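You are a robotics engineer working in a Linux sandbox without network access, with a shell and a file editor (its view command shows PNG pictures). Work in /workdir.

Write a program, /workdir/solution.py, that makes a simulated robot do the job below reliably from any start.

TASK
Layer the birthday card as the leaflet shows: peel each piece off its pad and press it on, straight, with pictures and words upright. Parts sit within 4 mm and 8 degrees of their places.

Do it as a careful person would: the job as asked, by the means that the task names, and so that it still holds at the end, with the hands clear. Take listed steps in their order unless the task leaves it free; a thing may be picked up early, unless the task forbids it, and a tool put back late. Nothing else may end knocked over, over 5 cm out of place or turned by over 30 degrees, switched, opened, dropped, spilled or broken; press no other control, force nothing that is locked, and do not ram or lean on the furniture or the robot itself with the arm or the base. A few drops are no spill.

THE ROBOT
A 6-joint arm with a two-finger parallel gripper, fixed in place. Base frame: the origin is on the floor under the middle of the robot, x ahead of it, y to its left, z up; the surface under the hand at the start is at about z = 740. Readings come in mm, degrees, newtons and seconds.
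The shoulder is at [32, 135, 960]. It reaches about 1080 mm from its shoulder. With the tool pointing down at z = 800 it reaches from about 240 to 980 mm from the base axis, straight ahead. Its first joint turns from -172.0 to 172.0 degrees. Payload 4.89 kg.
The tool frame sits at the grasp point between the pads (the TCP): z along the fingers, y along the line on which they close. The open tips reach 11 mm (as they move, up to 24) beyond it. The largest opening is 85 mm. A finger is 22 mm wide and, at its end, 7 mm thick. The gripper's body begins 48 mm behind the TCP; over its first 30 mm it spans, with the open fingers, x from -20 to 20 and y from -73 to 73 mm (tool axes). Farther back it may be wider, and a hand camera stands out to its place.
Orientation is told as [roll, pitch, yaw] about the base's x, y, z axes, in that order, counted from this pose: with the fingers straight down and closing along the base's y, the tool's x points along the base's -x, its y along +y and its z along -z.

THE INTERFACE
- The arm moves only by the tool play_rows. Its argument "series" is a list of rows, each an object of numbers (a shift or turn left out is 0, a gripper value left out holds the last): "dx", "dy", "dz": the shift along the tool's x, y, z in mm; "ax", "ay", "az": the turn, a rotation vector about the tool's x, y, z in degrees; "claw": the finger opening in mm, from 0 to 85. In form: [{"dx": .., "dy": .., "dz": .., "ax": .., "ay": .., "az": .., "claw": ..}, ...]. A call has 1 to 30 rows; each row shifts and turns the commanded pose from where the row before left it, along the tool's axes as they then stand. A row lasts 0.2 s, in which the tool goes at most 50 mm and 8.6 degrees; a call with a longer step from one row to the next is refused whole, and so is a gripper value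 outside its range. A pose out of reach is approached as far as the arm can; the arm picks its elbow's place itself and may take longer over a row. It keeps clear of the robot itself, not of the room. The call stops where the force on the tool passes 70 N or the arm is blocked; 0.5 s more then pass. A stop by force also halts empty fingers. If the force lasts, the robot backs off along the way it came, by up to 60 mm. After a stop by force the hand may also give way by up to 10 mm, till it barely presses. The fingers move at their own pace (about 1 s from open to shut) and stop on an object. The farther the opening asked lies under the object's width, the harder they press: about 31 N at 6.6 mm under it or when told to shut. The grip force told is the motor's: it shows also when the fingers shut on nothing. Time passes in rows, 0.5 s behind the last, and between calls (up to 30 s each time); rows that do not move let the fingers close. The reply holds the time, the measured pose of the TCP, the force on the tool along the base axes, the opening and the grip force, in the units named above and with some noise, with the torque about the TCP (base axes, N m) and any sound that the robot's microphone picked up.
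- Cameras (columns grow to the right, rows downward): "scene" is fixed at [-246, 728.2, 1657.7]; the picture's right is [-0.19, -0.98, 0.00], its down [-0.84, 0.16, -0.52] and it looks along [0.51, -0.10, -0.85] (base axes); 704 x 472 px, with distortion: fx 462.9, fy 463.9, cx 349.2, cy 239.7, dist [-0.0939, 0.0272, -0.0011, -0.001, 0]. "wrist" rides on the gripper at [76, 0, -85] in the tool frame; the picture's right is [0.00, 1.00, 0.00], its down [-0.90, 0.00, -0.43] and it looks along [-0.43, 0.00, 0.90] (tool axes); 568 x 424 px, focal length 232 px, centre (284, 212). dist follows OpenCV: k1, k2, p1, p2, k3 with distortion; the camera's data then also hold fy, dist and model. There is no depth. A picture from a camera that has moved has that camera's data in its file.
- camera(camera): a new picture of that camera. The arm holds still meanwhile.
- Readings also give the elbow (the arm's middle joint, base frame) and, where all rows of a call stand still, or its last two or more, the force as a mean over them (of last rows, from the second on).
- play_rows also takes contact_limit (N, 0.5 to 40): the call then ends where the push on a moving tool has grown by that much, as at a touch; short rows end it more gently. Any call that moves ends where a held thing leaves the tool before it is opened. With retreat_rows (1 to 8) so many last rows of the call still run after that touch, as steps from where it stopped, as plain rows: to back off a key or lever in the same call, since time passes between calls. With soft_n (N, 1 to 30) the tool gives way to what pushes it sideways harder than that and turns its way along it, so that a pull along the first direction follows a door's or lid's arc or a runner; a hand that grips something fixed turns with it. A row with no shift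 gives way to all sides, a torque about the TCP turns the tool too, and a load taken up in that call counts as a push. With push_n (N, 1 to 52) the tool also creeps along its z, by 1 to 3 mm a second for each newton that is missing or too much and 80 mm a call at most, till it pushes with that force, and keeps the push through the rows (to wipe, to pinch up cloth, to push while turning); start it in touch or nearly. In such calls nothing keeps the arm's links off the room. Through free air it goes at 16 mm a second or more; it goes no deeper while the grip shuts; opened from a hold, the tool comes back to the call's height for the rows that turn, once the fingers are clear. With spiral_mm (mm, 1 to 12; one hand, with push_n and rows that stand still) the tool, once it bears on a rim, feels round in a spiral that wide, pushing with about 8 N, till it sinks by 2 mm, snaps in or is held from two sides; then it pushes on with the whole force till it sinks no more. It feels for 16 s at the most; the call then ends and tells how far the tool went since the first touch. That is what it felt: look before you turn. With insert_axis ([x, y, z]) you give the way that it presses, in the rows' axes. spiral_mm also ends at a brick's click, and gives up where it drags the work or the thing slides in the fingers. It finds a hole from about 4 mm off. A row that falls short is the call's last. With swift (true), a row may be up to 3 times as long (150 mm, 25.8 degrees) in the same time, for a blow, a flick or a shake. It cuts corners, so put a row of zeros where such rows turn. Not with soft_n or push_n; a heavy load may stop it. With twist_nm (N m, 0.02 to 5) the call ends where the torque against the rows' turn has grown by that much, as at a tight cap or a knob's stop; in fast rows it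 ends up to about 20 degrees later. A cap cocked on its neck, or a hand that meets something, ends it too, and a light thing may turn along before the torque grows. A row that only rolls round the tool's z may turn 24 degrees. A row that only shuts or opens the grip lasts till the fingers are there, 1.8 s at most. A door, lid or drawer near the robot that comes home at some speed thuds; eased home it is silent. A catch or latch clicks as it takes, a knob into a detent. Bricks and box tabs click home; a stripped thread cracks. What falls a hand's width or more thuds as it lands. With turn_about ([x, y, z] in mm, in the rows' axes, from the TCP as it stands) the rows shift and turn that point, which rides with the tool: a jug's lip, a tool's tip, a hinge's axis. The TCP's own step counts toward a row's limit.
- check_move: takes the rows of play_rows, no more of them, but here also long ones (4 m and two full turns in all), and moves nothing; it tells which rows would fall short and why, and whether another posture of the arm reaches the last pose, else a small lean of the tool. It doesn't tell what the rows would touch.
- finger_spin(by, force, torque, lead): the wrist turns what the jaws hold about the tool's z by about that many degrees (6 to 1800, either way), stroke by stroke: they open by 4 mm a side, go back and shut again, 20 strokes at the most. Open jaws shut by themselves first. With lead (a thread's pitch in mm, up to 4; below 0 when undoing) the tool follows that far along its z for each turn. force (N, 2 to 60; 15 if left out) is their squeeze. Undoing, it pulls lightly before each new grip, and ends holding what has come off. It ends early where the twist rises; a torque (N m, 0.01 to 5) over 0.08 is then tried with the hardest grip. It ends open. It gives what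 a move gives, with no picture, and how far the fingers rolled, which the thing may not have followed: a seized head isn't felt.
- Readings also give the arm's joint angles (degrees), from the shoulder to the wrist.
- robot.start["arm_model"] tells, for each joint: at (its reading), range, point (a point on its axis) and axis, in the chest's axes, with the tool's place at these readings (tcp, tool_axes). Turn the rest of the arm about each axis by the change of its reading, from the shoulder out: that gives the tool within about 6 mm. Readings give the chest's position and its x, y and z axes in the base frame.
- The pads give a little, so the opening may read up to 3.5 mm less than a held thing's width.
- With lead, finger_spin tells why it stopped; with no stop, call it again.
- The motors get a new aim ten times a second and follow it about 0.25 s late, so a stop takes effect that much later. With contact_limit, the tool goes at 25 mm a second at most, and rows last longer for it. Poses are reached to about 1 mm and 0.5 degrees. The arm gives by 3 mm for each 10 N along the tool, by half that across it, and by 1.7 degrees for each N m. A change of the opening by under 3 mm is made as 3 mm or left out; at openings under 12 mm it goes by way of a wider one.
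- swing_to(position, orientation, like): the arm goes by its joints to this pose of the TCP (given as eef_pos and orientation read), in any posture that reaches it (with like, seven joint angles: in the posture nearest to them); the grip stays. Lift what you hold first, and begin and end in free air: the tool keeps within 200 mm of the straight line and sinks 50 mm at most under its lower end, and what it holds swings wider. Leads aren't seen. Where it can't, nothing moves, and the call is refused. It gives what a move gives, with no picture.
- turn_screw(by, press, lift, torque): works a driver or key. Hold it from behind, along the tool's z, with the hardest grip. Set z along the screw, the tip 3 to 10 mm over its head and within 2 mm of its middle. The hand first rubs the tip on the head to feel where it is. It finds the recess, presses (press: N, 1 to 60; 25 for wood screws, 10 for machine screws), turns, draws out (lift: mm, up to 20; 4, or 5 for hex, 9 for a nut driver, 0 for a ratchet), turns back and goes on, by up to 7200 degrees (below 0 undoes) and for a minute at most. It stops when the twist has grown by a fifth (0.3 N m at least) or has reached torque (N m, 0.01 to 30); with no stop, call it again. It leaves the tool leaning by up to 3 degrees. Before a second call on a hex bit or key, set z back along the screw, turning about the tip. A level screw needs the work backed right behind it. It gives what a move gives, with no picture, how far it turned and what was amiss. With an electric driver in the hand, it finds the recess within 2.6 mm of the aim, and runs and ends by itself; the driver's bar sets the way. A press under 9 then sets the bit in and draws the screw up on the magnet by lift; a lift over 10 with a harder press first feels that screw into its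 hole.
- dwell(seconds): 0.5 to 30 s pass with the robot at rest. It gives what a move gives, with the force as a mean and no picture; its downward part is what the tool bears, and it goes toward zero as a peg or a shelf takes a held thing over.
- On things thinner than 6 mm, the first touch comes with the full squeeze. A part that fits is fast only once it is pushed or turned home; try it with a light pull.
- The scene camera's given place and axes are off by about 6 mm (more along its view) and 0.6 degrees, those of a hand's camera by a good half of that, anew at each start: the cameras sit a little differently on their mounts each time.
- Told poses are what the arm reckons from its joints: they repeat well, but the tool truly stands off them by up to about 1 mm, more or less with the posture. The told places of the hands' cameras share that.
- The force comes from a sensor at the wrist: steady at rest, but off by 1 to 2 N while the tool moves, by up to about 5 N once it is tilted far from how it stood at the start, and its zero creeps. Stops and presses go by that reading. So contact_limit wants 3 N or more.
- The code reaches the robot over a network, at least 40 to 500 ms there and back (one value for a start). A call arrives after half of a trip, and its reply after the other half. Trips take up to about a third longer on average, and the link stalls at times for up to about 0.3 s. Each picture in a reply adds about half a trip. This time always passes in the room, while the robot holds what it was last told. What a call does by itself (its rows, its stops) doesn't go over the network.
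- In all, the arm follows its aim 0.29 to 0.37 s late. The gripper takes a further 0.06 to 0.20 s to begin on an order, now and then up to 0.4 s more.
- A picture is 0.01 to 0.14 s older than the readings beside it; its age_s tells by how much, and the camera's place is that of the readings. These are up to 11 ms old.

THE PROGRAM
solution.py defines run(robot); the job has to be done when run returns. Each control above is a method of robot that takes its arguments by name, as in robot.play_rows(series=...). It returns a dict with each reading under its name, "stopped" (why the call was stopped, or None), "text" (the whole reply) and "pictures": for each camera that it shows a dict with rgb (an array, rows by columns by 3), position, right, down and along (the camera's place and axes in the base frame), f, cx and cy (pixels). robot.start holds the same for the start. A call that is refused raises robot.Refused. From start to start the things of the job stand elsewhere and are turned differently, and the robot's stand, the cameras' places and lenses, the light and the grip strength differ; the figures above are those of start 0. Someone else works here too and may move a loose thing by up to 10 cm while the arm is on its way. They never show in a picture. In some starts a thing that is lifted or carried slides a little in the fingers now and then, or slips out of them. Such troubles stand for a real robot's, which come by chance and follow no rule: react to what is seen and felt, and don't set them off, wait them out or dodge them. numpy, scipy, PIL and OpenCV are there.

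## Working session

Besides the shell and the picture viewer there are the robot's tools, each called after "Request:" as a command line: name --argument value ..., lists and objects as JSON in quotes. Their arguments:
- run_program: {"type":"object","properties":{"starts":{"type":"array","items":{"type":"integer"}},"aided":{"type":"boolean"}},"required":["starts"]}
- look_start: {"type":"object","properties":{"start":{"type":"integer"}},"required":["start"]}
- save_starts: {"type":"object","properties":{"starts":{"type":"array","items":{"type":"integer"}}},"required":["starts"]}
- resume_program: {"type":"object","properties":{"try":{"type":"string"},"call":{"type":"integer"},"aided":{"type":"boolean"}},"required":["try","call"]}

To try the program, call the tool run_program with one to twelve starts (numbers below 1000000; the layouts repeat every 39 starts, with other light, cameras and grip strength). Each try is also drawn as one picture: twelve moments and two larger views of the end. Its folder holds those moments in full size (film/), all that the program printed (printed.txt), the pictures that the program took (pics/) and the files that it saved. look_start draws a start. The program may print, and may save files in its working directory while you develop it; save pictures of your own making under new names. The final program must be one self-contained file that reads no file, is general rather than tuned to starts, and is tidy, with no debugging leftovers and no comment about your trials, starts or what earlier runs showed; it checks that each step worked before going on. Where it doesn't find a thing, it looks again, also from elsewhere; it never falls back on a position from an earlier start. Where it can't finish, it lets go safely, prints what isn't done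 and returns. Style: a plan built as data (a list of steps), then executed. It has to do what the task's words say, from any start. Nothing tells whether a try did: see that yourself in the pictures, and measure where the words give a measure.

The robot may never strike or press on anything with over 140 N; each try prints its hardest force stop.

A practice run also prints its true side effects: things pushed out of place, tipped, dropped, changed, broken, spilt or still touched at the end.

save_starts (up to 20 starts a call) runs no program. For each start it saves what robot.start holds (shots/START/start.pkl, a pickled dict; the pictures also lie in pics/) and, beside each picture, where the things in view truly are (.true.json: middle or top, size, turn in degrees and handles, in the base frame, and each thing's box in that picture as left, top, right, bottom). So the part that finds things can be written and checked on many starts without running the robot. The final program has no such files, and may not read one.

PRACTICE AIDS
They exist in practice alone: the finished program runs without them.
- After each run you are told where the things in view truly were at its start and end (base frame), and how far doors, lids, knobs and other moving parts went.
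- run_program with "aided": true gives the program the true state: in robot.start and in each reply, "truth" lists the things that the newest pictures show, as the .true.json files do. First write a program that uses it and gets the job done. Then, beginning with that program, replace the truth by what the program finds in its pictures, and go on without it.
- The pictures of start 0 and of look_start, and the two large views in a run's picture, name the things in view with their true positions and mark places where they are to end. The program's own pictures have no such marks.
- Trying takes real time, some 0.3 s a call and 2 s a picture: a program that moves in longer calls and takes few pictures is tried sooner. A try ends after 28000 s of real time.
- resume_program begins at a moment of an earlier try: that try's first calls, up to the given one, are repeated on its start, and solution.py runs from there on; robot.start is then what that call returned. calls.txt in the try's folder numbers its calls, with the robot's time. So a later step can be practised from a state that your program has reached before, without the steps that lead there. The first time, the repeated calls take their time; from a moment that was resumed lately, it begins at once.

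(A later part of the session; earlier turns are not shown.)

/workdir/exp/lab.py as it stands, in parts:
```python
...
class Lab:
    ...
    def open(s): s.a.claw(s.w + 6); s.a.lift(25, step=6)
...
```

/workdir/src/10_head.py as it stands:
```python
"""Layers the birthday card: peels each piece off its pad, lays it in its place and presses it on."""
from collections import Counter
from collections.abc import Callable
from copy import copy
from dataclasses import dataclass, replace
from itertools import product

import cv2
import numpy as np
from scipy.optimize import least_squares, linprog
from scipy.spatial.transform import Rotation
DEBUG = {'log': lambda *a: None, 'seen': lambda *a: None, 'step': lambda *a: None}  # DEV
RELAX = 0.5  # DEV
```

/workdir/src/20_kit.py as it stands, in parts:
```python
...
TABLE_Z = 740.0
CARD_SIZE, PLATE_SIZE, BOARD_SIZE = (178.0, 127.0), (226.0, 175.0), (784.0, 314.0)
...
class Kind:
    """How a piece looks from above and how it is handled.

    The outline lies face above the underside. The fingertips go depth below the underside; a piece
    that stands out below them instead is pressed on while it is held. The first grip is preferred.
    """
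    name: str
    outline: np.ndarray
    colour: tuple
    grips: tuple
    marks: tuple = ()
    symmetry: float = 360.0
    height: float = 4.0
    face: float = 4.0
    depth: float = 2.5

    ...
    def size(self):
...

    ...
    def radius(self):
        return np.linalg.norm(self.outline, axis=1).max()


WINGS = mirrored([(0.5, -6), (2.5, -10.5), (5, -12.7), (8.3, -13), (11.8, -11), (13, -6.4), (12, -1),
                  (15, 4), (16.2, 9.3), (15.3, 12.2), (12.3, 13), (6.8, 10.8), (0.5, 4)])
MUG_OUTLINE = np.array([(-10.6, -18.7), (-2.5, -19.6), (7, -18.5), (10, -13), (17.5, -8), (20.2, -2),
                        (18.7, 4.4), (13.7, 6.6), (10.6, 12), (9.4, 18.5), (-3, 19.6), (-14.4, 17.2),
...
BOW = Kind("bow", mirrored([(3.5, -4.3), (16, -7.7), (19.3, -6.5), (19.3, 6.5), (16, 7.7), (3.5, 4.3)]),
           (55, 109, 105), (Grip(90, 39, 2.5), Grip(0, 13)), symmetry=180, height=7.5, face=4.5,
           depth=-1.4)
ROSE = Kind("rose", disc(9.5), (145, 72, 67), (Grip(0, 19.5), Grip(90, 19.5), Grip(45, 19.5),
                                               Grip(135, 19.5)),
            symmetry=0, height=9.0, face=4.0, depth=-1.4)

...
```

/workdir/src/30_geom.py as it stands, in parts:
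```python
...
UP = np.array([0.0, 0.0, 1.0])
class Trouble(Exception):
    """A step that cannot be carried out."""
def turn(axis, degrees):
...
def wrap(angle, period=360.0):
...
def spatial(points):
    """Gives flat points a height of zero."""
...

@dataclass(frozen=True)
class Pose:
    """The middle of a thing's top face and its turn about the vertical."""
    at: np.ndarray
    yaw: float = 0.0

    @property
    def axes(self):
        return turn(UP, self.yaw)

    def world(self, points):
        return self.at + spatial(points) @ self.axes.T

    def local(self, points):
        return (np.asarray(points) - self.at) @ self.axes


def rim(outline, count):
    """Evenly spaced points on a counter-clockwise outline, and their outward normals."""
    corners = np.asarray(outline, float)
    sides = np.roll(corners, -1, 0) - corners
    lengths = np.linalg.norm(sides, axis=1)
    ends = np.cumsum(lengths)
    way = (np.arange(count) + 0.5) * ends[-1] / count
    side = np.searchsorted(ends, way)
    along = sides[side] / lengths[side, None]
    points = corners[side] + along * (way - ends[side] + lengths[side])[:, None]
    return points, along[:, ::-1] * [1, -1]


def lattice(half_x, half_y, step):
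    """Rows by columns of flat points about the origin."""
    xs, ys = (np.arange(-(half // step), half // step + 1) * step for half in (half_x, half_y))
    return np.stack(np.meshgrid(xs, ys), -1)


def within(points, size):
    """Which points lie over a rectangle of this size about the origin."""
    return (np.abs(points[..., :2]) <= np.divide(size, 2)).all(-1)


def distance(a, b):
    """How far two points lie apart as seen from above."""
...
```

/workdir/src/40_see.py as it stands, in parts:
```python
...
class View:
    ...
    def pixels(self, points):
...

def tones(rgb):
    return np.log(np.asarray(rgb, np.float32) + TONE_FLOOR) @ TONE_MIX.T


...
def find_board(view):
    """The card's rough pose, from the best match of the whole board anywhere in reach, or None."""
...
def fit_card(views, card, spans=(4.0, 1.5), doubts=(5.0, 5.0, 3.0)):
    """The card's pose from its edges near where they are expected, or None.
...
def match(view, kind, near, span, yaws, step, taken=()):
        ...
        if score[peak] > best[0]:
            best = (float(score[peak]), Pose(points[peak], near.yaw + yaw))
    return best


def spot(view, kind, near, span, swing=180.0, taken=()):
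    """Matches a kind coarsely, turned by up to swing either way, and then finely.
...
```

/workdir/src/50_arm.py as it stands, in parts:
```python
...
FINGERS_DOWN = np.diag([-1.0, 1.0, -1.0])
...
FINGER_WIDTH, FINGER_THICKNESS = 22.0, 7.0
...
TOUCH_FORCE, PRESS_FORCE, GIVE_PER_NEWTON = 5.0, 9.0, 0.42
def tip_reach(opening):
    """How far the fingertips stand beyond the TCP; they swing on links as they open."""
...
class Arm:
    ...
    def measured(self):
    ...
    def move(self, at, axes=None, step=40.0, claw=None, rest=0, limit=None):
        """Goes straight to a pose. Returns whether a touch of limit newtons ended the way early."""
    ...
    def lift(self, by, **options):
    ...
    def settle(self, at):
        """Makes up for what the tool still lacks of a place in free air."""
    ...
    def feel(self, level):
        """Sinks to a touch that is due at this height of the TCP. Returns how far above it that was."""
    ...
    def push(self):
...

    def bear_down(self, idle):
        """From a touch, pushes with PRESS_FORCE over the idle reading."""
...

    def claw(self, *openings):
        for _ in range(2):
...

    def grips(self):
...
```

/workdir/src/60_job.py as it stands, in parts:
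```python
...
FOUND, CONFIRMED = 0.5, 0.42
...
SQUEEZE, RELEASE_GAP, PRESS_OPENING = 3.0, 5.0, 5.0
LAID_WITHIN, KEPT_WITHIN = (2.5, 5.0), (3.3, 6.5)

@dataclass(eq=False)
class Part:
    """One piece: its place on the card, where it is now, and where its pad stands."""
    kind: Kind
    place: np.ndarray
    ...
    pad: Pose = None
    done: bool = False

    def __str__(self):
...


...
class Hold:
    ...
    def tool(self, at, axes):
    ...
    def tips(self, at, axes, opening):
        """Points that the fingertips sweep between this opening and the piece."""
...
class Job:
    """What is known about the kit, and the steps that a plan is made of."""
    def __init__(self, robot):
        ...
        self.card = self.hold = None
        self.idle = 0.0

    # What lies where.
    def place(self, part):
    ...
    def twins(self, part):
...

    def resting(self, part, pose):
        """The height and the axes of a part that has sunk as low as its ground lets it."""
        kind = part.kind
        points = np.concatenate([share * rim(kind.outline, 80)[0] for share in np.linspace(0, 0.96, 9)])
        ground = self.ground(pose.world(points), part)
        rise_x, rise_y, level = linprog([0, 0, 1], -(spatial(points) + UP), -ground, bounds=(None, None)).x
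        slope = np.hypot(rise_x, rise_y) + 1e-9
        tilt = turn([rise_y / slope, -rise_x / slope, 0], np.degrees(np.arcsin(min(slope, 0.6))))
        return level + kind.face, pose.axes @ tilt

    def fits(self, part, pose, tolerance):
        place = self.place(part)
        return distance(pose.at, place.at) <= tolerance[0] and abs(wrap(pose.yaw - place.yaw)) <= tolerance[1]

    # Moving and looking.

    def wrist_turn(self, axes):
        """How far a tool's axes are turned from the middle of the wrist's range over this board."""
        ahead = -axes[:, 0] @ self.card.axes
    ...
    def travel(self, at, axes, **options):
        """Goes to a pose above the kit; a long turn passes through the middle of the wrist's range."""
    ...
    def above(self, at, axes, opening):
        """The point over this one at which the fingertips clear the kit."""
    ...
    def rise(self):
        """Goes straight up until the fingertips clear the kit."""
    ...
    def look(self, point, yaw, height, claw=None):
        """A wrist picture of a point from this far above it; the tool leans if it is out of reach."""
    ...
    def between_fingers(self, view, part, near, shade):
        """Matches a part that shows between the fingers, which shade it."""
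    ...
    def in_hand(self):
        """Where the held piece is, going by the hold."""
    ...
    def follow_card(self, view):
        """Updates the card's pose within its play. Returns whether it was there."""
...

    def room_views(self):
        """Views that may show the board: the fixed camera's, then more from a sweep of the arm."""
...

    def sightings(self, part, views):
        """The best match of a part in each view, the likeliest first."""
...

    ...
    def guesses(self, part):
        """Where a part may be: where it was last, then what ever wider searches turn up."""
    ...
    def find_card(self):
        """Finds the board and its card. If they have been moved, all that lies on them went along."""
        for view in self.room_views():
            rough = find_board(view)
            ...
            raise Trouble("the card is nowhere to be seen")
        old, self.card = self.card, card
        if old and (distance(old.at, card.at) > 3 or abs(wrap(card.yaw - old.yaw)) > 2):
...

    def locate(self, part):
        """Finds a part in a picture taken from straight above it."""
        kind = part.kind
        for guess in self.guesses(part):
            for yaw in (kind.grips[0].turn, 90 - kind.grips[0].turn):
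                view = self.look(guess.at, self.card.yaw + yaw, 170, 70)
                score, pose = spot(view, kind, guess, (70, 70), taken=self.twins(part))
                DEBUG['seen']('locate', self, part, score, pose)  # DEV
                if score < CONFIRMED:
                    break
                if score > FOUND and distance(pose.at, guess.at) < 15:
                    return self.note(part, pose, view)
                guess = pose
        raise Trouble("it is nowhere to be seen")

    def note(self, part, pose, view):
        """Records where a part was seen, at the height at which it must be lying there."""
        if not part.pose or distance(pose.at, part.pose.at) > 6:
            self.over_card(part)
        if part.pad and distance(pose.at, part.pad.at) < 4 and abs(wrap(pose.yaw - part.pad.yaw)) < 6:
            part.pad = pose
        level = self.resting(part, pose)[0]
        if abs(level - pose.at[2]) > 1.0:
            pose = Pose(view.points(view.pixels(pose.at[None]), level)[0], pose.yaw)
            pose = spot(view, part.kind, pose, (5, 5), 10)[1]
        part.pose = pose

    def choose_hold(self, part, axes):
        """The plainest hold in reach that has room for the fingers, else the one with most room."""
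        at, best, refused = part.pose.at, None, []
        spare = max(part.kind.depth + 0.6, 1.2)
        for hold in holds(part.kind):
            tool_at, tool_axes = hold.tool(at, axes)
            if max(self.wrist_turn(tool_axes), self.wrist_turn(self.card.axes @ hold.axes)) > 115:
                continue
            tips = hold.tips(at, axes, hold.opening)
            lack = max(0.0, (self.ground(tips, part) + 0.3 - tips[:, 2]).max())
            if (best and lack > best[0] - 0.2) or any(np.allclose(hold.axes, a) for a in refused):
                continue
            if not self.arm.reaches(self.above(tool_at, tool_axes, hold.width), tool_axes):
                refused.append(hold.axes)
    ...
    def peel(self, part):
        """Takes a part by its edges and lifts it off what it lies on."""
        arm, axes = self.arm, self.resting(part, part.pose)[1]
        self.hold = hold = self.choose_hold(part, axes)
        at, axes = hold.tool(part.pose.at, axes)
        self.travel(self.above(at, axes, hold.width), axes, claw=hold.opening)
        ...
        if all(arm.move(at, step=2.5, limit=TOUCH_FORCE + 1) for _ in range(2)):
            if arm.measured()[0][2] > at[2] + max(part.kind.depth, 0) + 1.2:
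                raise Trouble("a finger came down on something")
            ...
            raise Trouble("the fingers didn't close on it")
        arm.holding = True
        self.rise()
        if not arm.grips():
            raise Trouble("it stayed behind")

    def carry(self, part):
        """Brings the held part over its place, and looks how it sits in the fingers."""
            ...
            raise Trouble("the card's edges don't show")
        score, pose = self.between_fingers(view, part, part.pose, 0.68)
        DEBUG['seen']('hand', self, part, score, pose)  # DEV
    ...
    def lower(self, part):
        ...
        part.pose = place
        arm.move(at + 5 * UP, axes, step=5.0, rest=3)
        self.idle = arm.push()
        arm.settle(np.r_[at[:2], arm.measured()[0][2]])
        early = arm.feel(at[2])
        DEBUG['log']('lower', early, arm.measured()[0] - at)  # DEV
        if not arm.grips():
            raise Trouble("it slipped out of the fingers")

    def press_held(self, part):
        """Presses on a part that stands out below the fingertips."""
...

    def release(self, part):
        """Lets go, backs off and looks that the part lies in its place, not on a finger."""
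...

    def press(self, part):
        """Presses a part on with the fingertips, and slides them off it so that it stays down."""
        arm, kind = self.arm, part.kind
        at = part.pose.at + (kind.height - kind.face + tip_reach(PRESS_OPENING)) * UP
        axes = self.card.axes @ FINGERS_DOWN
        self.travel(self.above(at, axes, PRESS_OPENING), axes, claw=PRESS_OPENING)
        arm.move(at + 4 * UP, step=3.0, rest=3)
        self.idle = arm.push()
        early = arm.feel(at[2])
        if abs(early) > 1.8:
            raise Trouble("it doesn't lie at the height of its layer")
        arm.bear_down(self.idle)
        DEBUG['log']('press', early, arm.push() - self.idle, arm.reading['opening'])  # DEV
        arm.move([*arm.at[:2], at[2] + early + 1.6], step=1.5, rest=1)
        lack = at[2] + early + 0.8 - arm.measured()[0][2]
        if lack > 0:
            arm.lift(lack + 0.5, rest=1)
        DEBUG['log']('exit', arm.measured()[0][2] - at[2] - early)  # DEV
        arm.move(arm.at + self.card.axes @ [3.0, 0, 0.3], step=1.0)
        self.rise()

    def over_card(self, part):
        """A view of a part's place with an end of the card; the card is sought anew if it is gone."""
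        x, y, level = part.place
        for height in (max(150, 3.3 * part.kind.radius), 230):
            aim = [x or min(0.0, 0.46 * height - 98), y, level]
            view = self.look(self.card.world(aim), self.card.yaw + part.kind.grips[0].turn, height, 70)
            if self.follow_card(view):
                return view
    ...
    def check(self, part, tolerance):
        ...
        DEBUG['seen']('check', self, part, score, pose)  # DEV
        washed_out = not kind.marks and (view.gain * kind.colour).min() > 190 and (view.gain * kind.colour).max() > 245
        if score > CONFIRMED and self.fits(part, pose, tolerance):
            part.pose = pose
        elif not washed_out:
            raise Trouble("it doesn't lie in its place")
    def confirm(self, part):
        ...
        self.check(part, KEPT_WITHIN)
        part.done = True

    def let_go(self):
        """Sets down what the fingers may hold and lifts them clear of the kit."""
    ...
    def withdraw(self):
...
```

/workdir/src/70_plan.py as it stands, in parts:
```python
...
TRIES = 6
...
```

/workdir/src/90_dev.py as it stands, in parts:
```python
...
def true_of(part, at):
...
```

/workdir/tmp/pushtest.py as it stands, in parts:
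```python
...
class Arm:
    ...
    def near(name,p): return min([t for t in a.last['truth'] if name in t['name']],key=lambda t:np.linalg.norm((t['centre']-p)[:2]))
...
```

View /workdir/tmp/leaf.png

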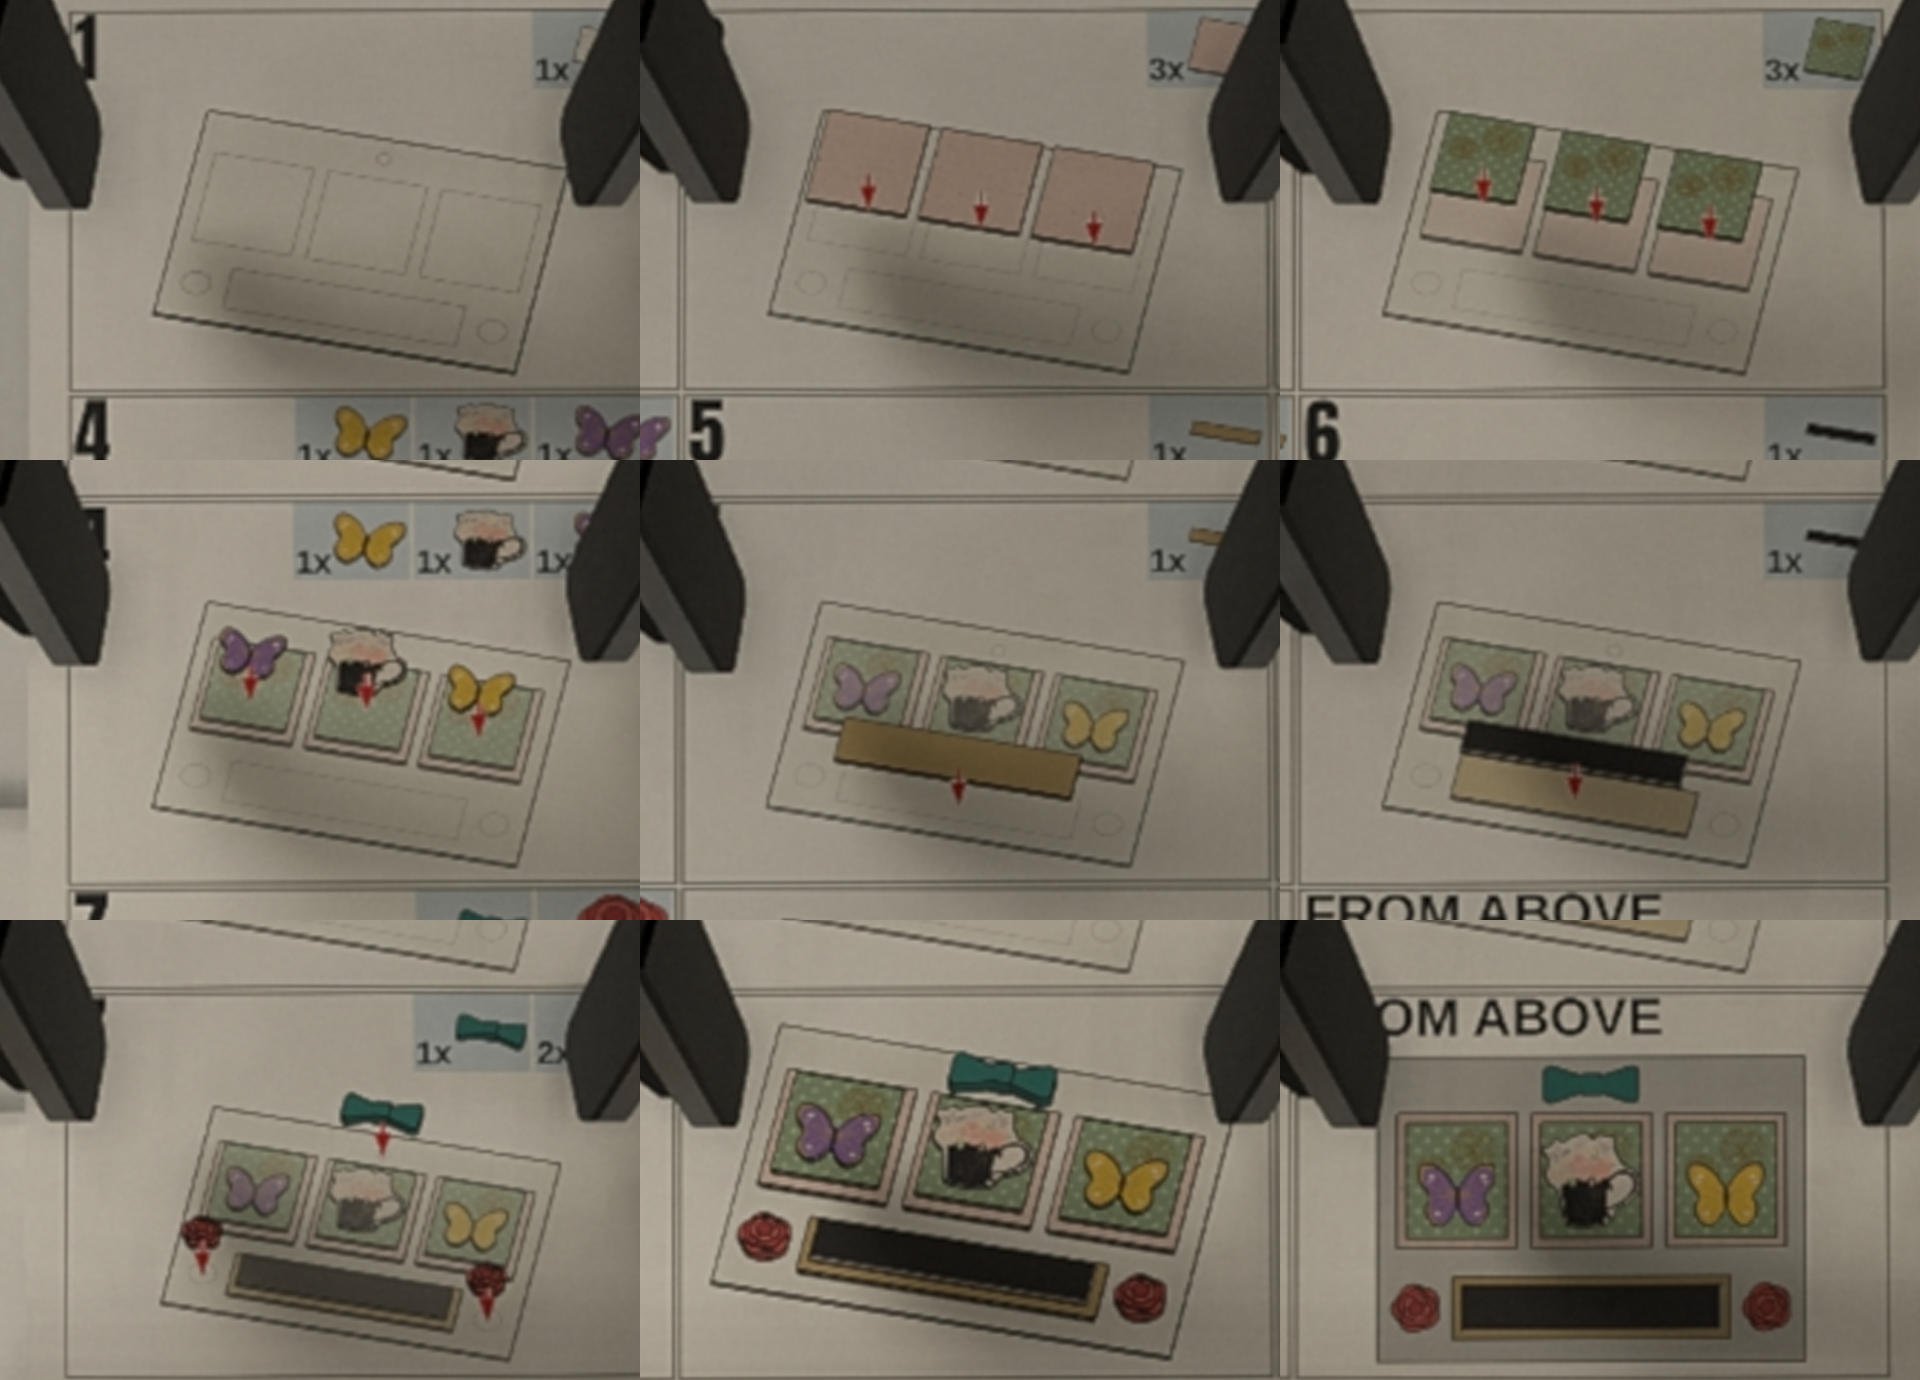

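```bash
cd /workdir
cp -r src tmp/src_v1
python3 - <<'EOF'
import re
def sub(path, old, new):
    s=open(path).read(); assert s.count(old)==1,(path,old,s.count(old)); open(path,'w').write(s.replace(old,new))
def between(path, a, b, new):
    s=open(path).read(); i=s.index(a); j=s.index(b,i) if b else len(s); open(path,'w').write(s[:i]+new+s[j:])
sub('src/10_head.py',"RELAX = 0.5  # DEV\n","")
sub('src/10_head.py',"from itertools","from enum import IntEnum\nfrom itertools")
K='src/20_kit.py'
sub(K,'''The fingertips go depth below the underside; a piece
    that stands out below them instead is pressed on while it is held. The first grip is preferred.''','''The fingertips go depth below the underside.
    The first of the grips is preferred.''')
sub(K,'''face=4.5,
           depth=-1.4)''','''face=4.5,
           depth=1.0)''')
sub(K,"face=4.0, depth=-1.4)","face=4.0, depth=1.0)")
G='src/30_geom.py'
sub(G,'''    """The middle of a thing's top face and its turn about the vertical."""
    at: np.ndarray
    yaw: float = 0.0
''','''    """The middle of a thing's face, its turn about the vertical, then its tilt as a rotation vector."""
    at: np.ndarray
    yaw: float = 0.0
    tilt: tuple = (0.0, 0.0, 0.0)
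''')
sub(G,"return turn(UP, self.yaw)","return turn(self.tilt, 1.0) @ turn(UP, self.yaw)")
S='src/40_see.py'
sub(S,"Pose(points[peak], near.yaw + yaw))","Pose(points[peak], near.yaw + yaw, near.tilt))")
sub(S,'''

def tones(rgb):''','''
    def washes_out(self, kind):
        """Whether the picture is too bright to tell a pale piece from the card."""
        colour = self.gain * kind.colour
        return not kind.marks and colour.min() > 190 and colour.max() > 245


def tones(rgb):''')
J='src/60_job.py'
sub(J,'''

@dataclass(eq=False)
class Part:''','''

class Stage(IntEnum):
    LOOSE = 0
    LAID = 1
    DONE = 2


@dataclass(eq=False)
class Part:''')
sub(J,"    done: bool = False\n","    stage: Stage = Stage.LOOSE\n")
sub(J,"        self.idle = 0.0\n","")
between(J,"    def resting(self","    def fits(",'''    def resting(self, part, pose):
        """The pose of a part that has sunk from this one as low as its ground lets it."""
        points = part.kind.cover()
        ground = self.ground(Pose(pose.at, pose.yaw).world(points), part)
        *rise, level = linprog(UP, -(spatial(points) + UP), -ground, bounds=(None, None)).x
        slope = np.hypot(*rise) + 1e-9
        tilt = np.array([rise[1], -rise[0], 0.0]) / slope * np.degrees(np.arcsin(min(slope, 0.6)))
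        return Pose(np.r_[pose.at[:2], level + part.kind.face], pose.yaw, tuple(tilt))

    def on_card(self, part):
        return within(self.card.local(part.pose.world(part.kind.cover())), CARD_SIZE).any()

    def topmost(self, part):
        """Whether no other part goes on top of this one."""
        return not any(other.place[2] > part.place[2] and distance(other.place, part.place) < 10
                       for other in self.parts)

''')
sub(K,'''        return np.linalg.norm(self.outline, axis=1).max()
''','''        return np.linalg.norm(self.outline, axis=1).max()

    def cover(self):
        """Points all over the piece."""
        return np.concatenate([share * rim(self.outline, 80)[0] for share in np.linspace(0, 0.96, 9)])
''')
between(J,"    def room_views(self","    def sightings(",'''    def card_guesses(self):
        """Where the card may be: where it was, then what the cameras show from about the start."""
        yield self.card
        yield find_board(self.view("scene"))
        start = np.r_[self.robot.start["eef_pos"][:2], TABLE_Z + 360]
        for bearing in (0, 25, 50):
            spin = turn(UP, bearing * np.sign(start[0] - start[1]))
            self.travel(spin @ start, spin @ FINGERS_DOWN)
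            yield find_board(self.view("scene"))
            yield find_board(self.view())

''')
between(J,"        for view in self.room_views():","        old, self.card = self.card, card",'''        for guess in filter(None, self.card_guesses()):
            view = self.look(guess.world([0, 35]), guess.yaw + 90, 380)
            rough = find_board(view)
            if rough and self.card:
                rough = Pose(np.r_[rough.at[:2], self.card.at[2]], rough.yaw)
            card = rough and fit_card([view], rough, (24, 12, 6), (30, 30, 10))
            if card:
                break
        else:
            raise Trouble("the card is nowhere to be seen")
''')
between(J,"    def locate(self","    def choose_hold(",'''    def locate(self, part):
        """Finds a part in a picture taken from straight above it."""
        kind = part.kind
        for guess in self.guesses(part):
            for yaw in (kind.grips[0].turn, 90 - kind.grips[0].turn):
                guess = self.resting(part, guess)
                view = self.look(guess.at, self.card.yaw + yaw, 170, 70)
                score, pose = self.make_out(view, part, guess)
                DEBUG['seen']('locate', self, part, score, pose)  # DEV
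                if score < CONFIRMED:
                    break
                if score > FOUND and distance(pose.at, guess.at) < 15:
                    return self.note(part, pose)
                guess = pose
        raise Trouble("it is nowhere to be seen")

    def make_out(self, view, part, guess):
        """Matches a part near a guess, and again at the height and tilt that it must have there."""
        taken = self.twins(part)
        score, pose = spot(view, part.kind, Pose(guess.at, guess.yaw), (70, 70), taken=taken)
        for _ in range(3):
            rest = self.resting(part, pose)
            if np.allclose(rest.at, pose.at, atol=0.7) and np.allclose(rest.tilt, pose.tilt, atol=3):
                break
            at = view.points(view.pixels(pose.at[None]), rest.at[2])[0]
            score, pose = spot(view, part.kind, replace(rest, at=at), (9, 9), taken=taken)
        return score, pose

    def note(self, part, pose):
        """Records where a part lies. Finished parts that it may have struck are to be pressed again."""
        part.pose = pose
        if part.pad and distance(pose.at, part.pad.at) < 4 and abs(wrap(pose.yaw - part.pad.yaw)) < 6:
            part.pad = pose
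        if not self.on_card(part):
            return
        self.over_card(part)
        if self.fits(part, pose, LAID_WITHIN) and abs(pose.at[2] - self.place(part).at[2]) < 1:
            part.stage = Stage.LAID
        for other in filter(self.topmost, self.parts):
            reach = part.kind.radius + other.kind.radius + FINGER_WIDTH
            if other.stage == Stage.DONE and distance(other.pose.at, pose.at) < reach:
                other.stage = Stage.LAID

''')
sub(J,"    def choose_hold(self, part, axes):","    def choose_hold(self, part):")
sub(J,"        at, best, refused = part.pose.at, None, []\n        spare = max(part.kind.depth + 0.6, 1.2)","        at, axes = part.pose.at, part.pose.axes\n        best, refused, spare = None, [], part.kind.depth + 0.6")
sub(J,'''        arm, axes = self.arm, self.resting(part, part.pose)[1]
        self.hold = hold = self.choose_hold(part, axes)
        at, axes = hold.tool(part.pose.at, axes)''','''        arm = self.arm
        self.hold = hold = self.choose_hold(part)
        at, axes = hold.tool(part.pose.at, part.pose.axes)''')
sub(J,"at[2] + max(part.kind.depth, 0) + 1.2","at[2] + part.kind.depth + 1.2")
sub(J,'''        arm.holding = True
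        self.rise()
        if not arm.grips():
            raise Trouble("it stayed behind")
''','''        if self.on_card(part):
            self.work_loose(part)
        arm.holding = True
        self.rise()
        if not arm.grips():
            raise Trouble("it stayed behind")

    def work_loose(self, part):
        """Slides a gripped part to where there is most room, since its glue may have taken."""
        arm, pose = self.arm, part.pose
        points = np.r_[pose.world(part.kind.cover()) - part.kind.face * UP,
                       self.hold.tips(pose.at, pose.axes, self.hold.width)]

        def overlap(way):
            return sum(np.maximum(self.ground(points + far * way, part) - points[:, 2] - 1, 0).sum()
                       for far in (4, 8, 12))

        way = min((turn(UP, self.card.yaw + angle)[:, 0] for angle in (90, 270, 0, 180)), key=overlap)
        arm.move(arm.at + 7 * way + 0.4 * UP, step=1.0)
        part.pose = replace(pose, at=pose.at + 7 * way)
        arm.lift(6, step=2.0, rest=1)
        card = fit_card([self.view()], self.card, (8.0, 1.5), (5.0, 5.0, 3.0, 20.0))
        DEBUG['log']('loose', way @ self.card.axes, card and self.card.local(card.at))  # DEV
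        if card and card.at[2] > self.card.at[2] + 3:
            arm.lift(-6, step=2.0)
            raise Trouble("it sticks to the card")
''')
between(J,"    def carry(self","        score, pose = self.between_fingers(view, part, part.pose, 0.68)",'''    def hover(self, part):
        """Brings the held part over its place and takes a picture."""
        at, axes = self.hold.tool(self.place(part).at, self.card.axes)
        try:
            self.travel(self.above(at, axes, self.hold.width), axes, step=20.0)
        finally:
            part.pose = self.in_hand()
        if not self.arm.grips():
            raise Trouble("it slipped out of the fingers")
        return self.view()

    def carry(self, part):
        """Brings the held part over its place, and looks how it sits in the fingers."""
        view = self.hover(part)
        if not self.follow_card(view):
            self.over_card(part)
            view = self.hover(part)
''')
between(J,"        arm.move(at + 5 * UP, axes, step=5.0, rest=3)","        early = arm.feel(at[2])",'''        arm.move(at + 5 * UP, axes, step=5.0, rest=1)
        arm.settle(np.r_[at[:2], arm.measured()[0][2]])
''')
sub(J,'''        early = arm.feel(at[2])
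        DEBUG['log']('lower', early, arm.measured()[0] - at)  # DEV
''','''        arm.feel(at[2])
        DEBUG['log']('lower', arm.measured()[0] - at)  # DEV
''')
between(J,"    def press_held(","    def release(","")
between(J,"    def press(self","    def over_card(",'''    def press(self, part):
        """Presses a part on with the fingertips, until it is seen to stay put as they leave it."""
        arm, kind, axes = self.arm, part.kind, self.card.axes @ FINGERS_DOWN
        self.travel(self.above(part.pose.at, axes, PRESS_OPENING), axes, claw=PRESS_OPENING + 12)
        arm.claw(PRESS_OPENING)
        for _ in range(5):
            aside = self.card.axes[:, 0]
            touch = arm.press(part.pose.at + (kind.height - kind.face + tip_reach(PRESS_OPENING)) * UP)
            arm.slide_off(touch, aside)
            self.rise()
            arm.move(arm.at + aside * kind.size[0] / 2, step=10.0, rest=1)
            view = self.view()
            self.follow_card(view)
            score, pose = self.between_fingers(view, part, part.pose, 0.9)
            DEBUG['seen']('pressed', self, part, score, pose)  # DEV
            shift = distance(pose.at, part.pose.at) if score > CONFIRMED else np.inf
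            if shift < 1.8 or view.washes_out(kind):
                return
            DEBUG['log']('MOVED', shift, score)  # DEV
            if shift < 7:
                part.pose = pose
            else:
                arm.rub(touch, aside)
        raise Trouble("it doesn't stay down")

''')
sub(J,"part.kind.grips[0].turn, height, 70)","part.kind.grips[0].turn, height,\n                             None if self.arm.holding else 70)")
between(J,"        washed_out = not kind","        if score > CONFIRMED and self.fits(part, pose, tolerance)","")
sub(J,"elif not washed_out:","elif not view.washes_out(kind):")
sub(J,"part.done = True","part.stage = Stage.DONE")
A='src/50_arm.py'
between(A,"    def bear_down(","    def claw(",'''    def press(self, at):
        """Comes down on what should be felt at this place and pushes on it. Returns where it was felt."""
        if distance(at, self.at) > 2:
            self.move([*at[:2], self.at[2]], step=10.0)
        self.move(at + 4 * UP, step=3.0, rest=3)
        idle = self.push()
        self.settle(np.r_[at[:2], self.measured()[0][2]])
        early = self.feel(at[2])
        if abs(early) > 2.6:
            raise Trouble("it doesn't lie at the height of its layer")
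        lack = PRESS_FORCE
        for _ in range(4):
            self.lift(-lack * GIVE_PER_NEWTON, step=1.0, rest=5)
            lack = PRESS_FORCE - (self.push() - idle)
            if lack < 2.0:
                DEBUG['log']('press', early, self.push() - idle, self.reading['opening'])  # DEV
                return at + early * UP
        raise Trouble("it gave way under the press")

    def slide_off(self, touch, way):
        """Ends a press sideways, just clear of the touch, so that nothing is lifted by the fingertips."""
        self.move([*self.at[:2], touch[2] + 1.6], step=1.5, rest=1)
        lack = touch[2] + 0.8 - self.measured()[0][2]
        if lack > 0:
            self.lift(lack + 0.5, rest=1)
        self.move(self.at + 4.0 * way + 0.3 * UP, step=1.0)

    def rub(self, touch, way):
        """Brings back what clings to the fingertips, and rubs it off where it was pressed."""
        self.move([*touch[:2], self.at[2]], step=10.0)
        self.move(touch + 3 * UP, step=3.0)
        for side, height in ((0, -2), (1.5, -2), (-1.5, -2), (0.5, -2), (0, 4)):
            self.move(touch + side * way + height * UP, step=1.0)

''')
Pn='src/70_plan.py'
between(Pn,"@dataclass(frozen=True)\nclass Step",None,'''@dataclass(frozen=True)
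class Step:
    """An action of the job; one on a part is left out if the part is already at the stage it serves."""
    action: Callable
    part: Part = None
    serves: Stage = Stage.DONE


def make_plan(job):
    def laying(part):
        return [Step(action, part, Stage.LAID)
                for action in (Job.locate, Job.peel, Job.carry, Job.lower, Job.release)]

    def fixing(part):
        return [Step(Job.press, part), Step(Job.confirm, part)]

    plan = [Step(Job.find_card), Step(Job.calibrate), Step(Job.survey)]
    for part in job.parts:
        plan += laying(part) + fixing(part)
    for part in filter(job.topmost, job.parts):
        plan += fixing(part)
    return plan


def execute(job, plan):
    """Takes the steps in order. After one that fails, the steps of its part begin again."""
    index, failures = 0, Counter()
    while index < len(plan):
        step, part = plan[index], plan[index].part
        index += 1
        if part and part.stage >= step.serves:
            continue
        try:
            DEBUG['step'](job, step)  # DEV
            step.action(job, *([part] if part else []))
        except (Trouble, job.robot.Refused) as trouble:
            print(f"{step.action.__name__} failed on {part or 'the kit'}: {trouble}")
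            DEBUG['log']('fail', trouble)  # DEV
            if part:
                part.stage = Stage.LOOSE
            failures[part] += 1
            if failures[part] == TRIES:
                return
            job.let_go()
            index = [other.part for other in plan].index(part)


def run(robot):
    job = Job(robot)
    DEBUG['job'] = job  # DEV
    try:
        execute(job, make_plan(job))
        job.withdraw()
    except (Trouble, robot.Refused) as trouble:
        print(f"The hand could not get clear: {trouble}")
    left = [str(part) for part in job.parts if part.stage < Stage.DONE]
    print("Not done: " + "; ".join(left) if left else "The card is finished.")
''')
EOF
cat > src/91_test.py <<'EOF'
TILT = True
def report(job, tag):
    r = DEBUG['robot']; r.tag = tag; job.look(job.card.at, job.card.yaw + 90, 200, 70)
    T = r.truth; c = [t for t in T if 'blank' in t['name']][0]; C = Pose(np.array(c['centre']), c['yaw']); out = []; worst = [0, 0]
    for p in job.parts:
        t = true_of(p, C.world(p.place))
        if not t: out.append((str(p), None)); continue
        e = distance(t['centre'], C.world(p.place)); y = abs(wrap(t['yaw'] - c['yaw'])); z = t['foot_top_z'][0] - c['foot_top_z'][1] - p.place[2] + p.kind.face
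        worst = [max(worst[0], e), max(worst[1], y)]
        if e > 3 or y > 5 or t['tilt'] > 2 or abs(z) > 1.1: out.append((str(p), e, y, t['tilt'], z))
    log('END', 'worst', worst, 'card tilt', c['tilt'], out)
def after(job):
    r = DEBUG['robot']; a = job.arm
    if not r.truth: return
    report(job, 'end')
    if not TILT or any(p.stage < 2 for p in job.parts): return
    def rel():
        c = [t for t in r.truth if 'blank' in t['name']][0]
        return c['tilt'], sum(1 for t in r.truth if t['name'].split()[-1] not in ('board', 'leaflet', 'blank')), [t['name'] for t in r.truth if t['name'].split()[-1] not in ('board', 'leaflet') and abs(t['tilt'] - c['tilt']) > 3]
    at = job.parts[2].pose.at + (tip_reach(56) - 3.2) * UP; R = job.card.axes @ FINGERS_DOWN
    job.travel(at + 30 * UP, R, claw=62); a.move(at, step=3, rest=1); a.settle(at); a.claw(59, 53)
    a.lift(5, step=2); a.lift(150, step=15); r.tag = 'up'; job.view()
    a.move(a.at, turn(job.card.axes[:, 0], 75) @ a.axes, rest=8); log('TILT', *rel())
EOF
src/make.sh dev; python3 -c "import solution"; grep -n SLID runs/024_start14/log.txt -B1 | cut -c1-160
```

```text
216-hand pic 46 0.91 vs place [-2.0 0.29 26.4] 0.10 vs truth [-0.59 0.50 3.1] 0.10 tilt 0
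217:SLID [-2.0 0.50 0.00] 0.00
--
274-hand pic 56 0.75 vs place [0.34 -2.5 22.4] -0.01 vs truth [0.66 -0.43 1.6] 0.30 tilt 1
275:SLID [0.50 -1.5 0.00] 0.00
```

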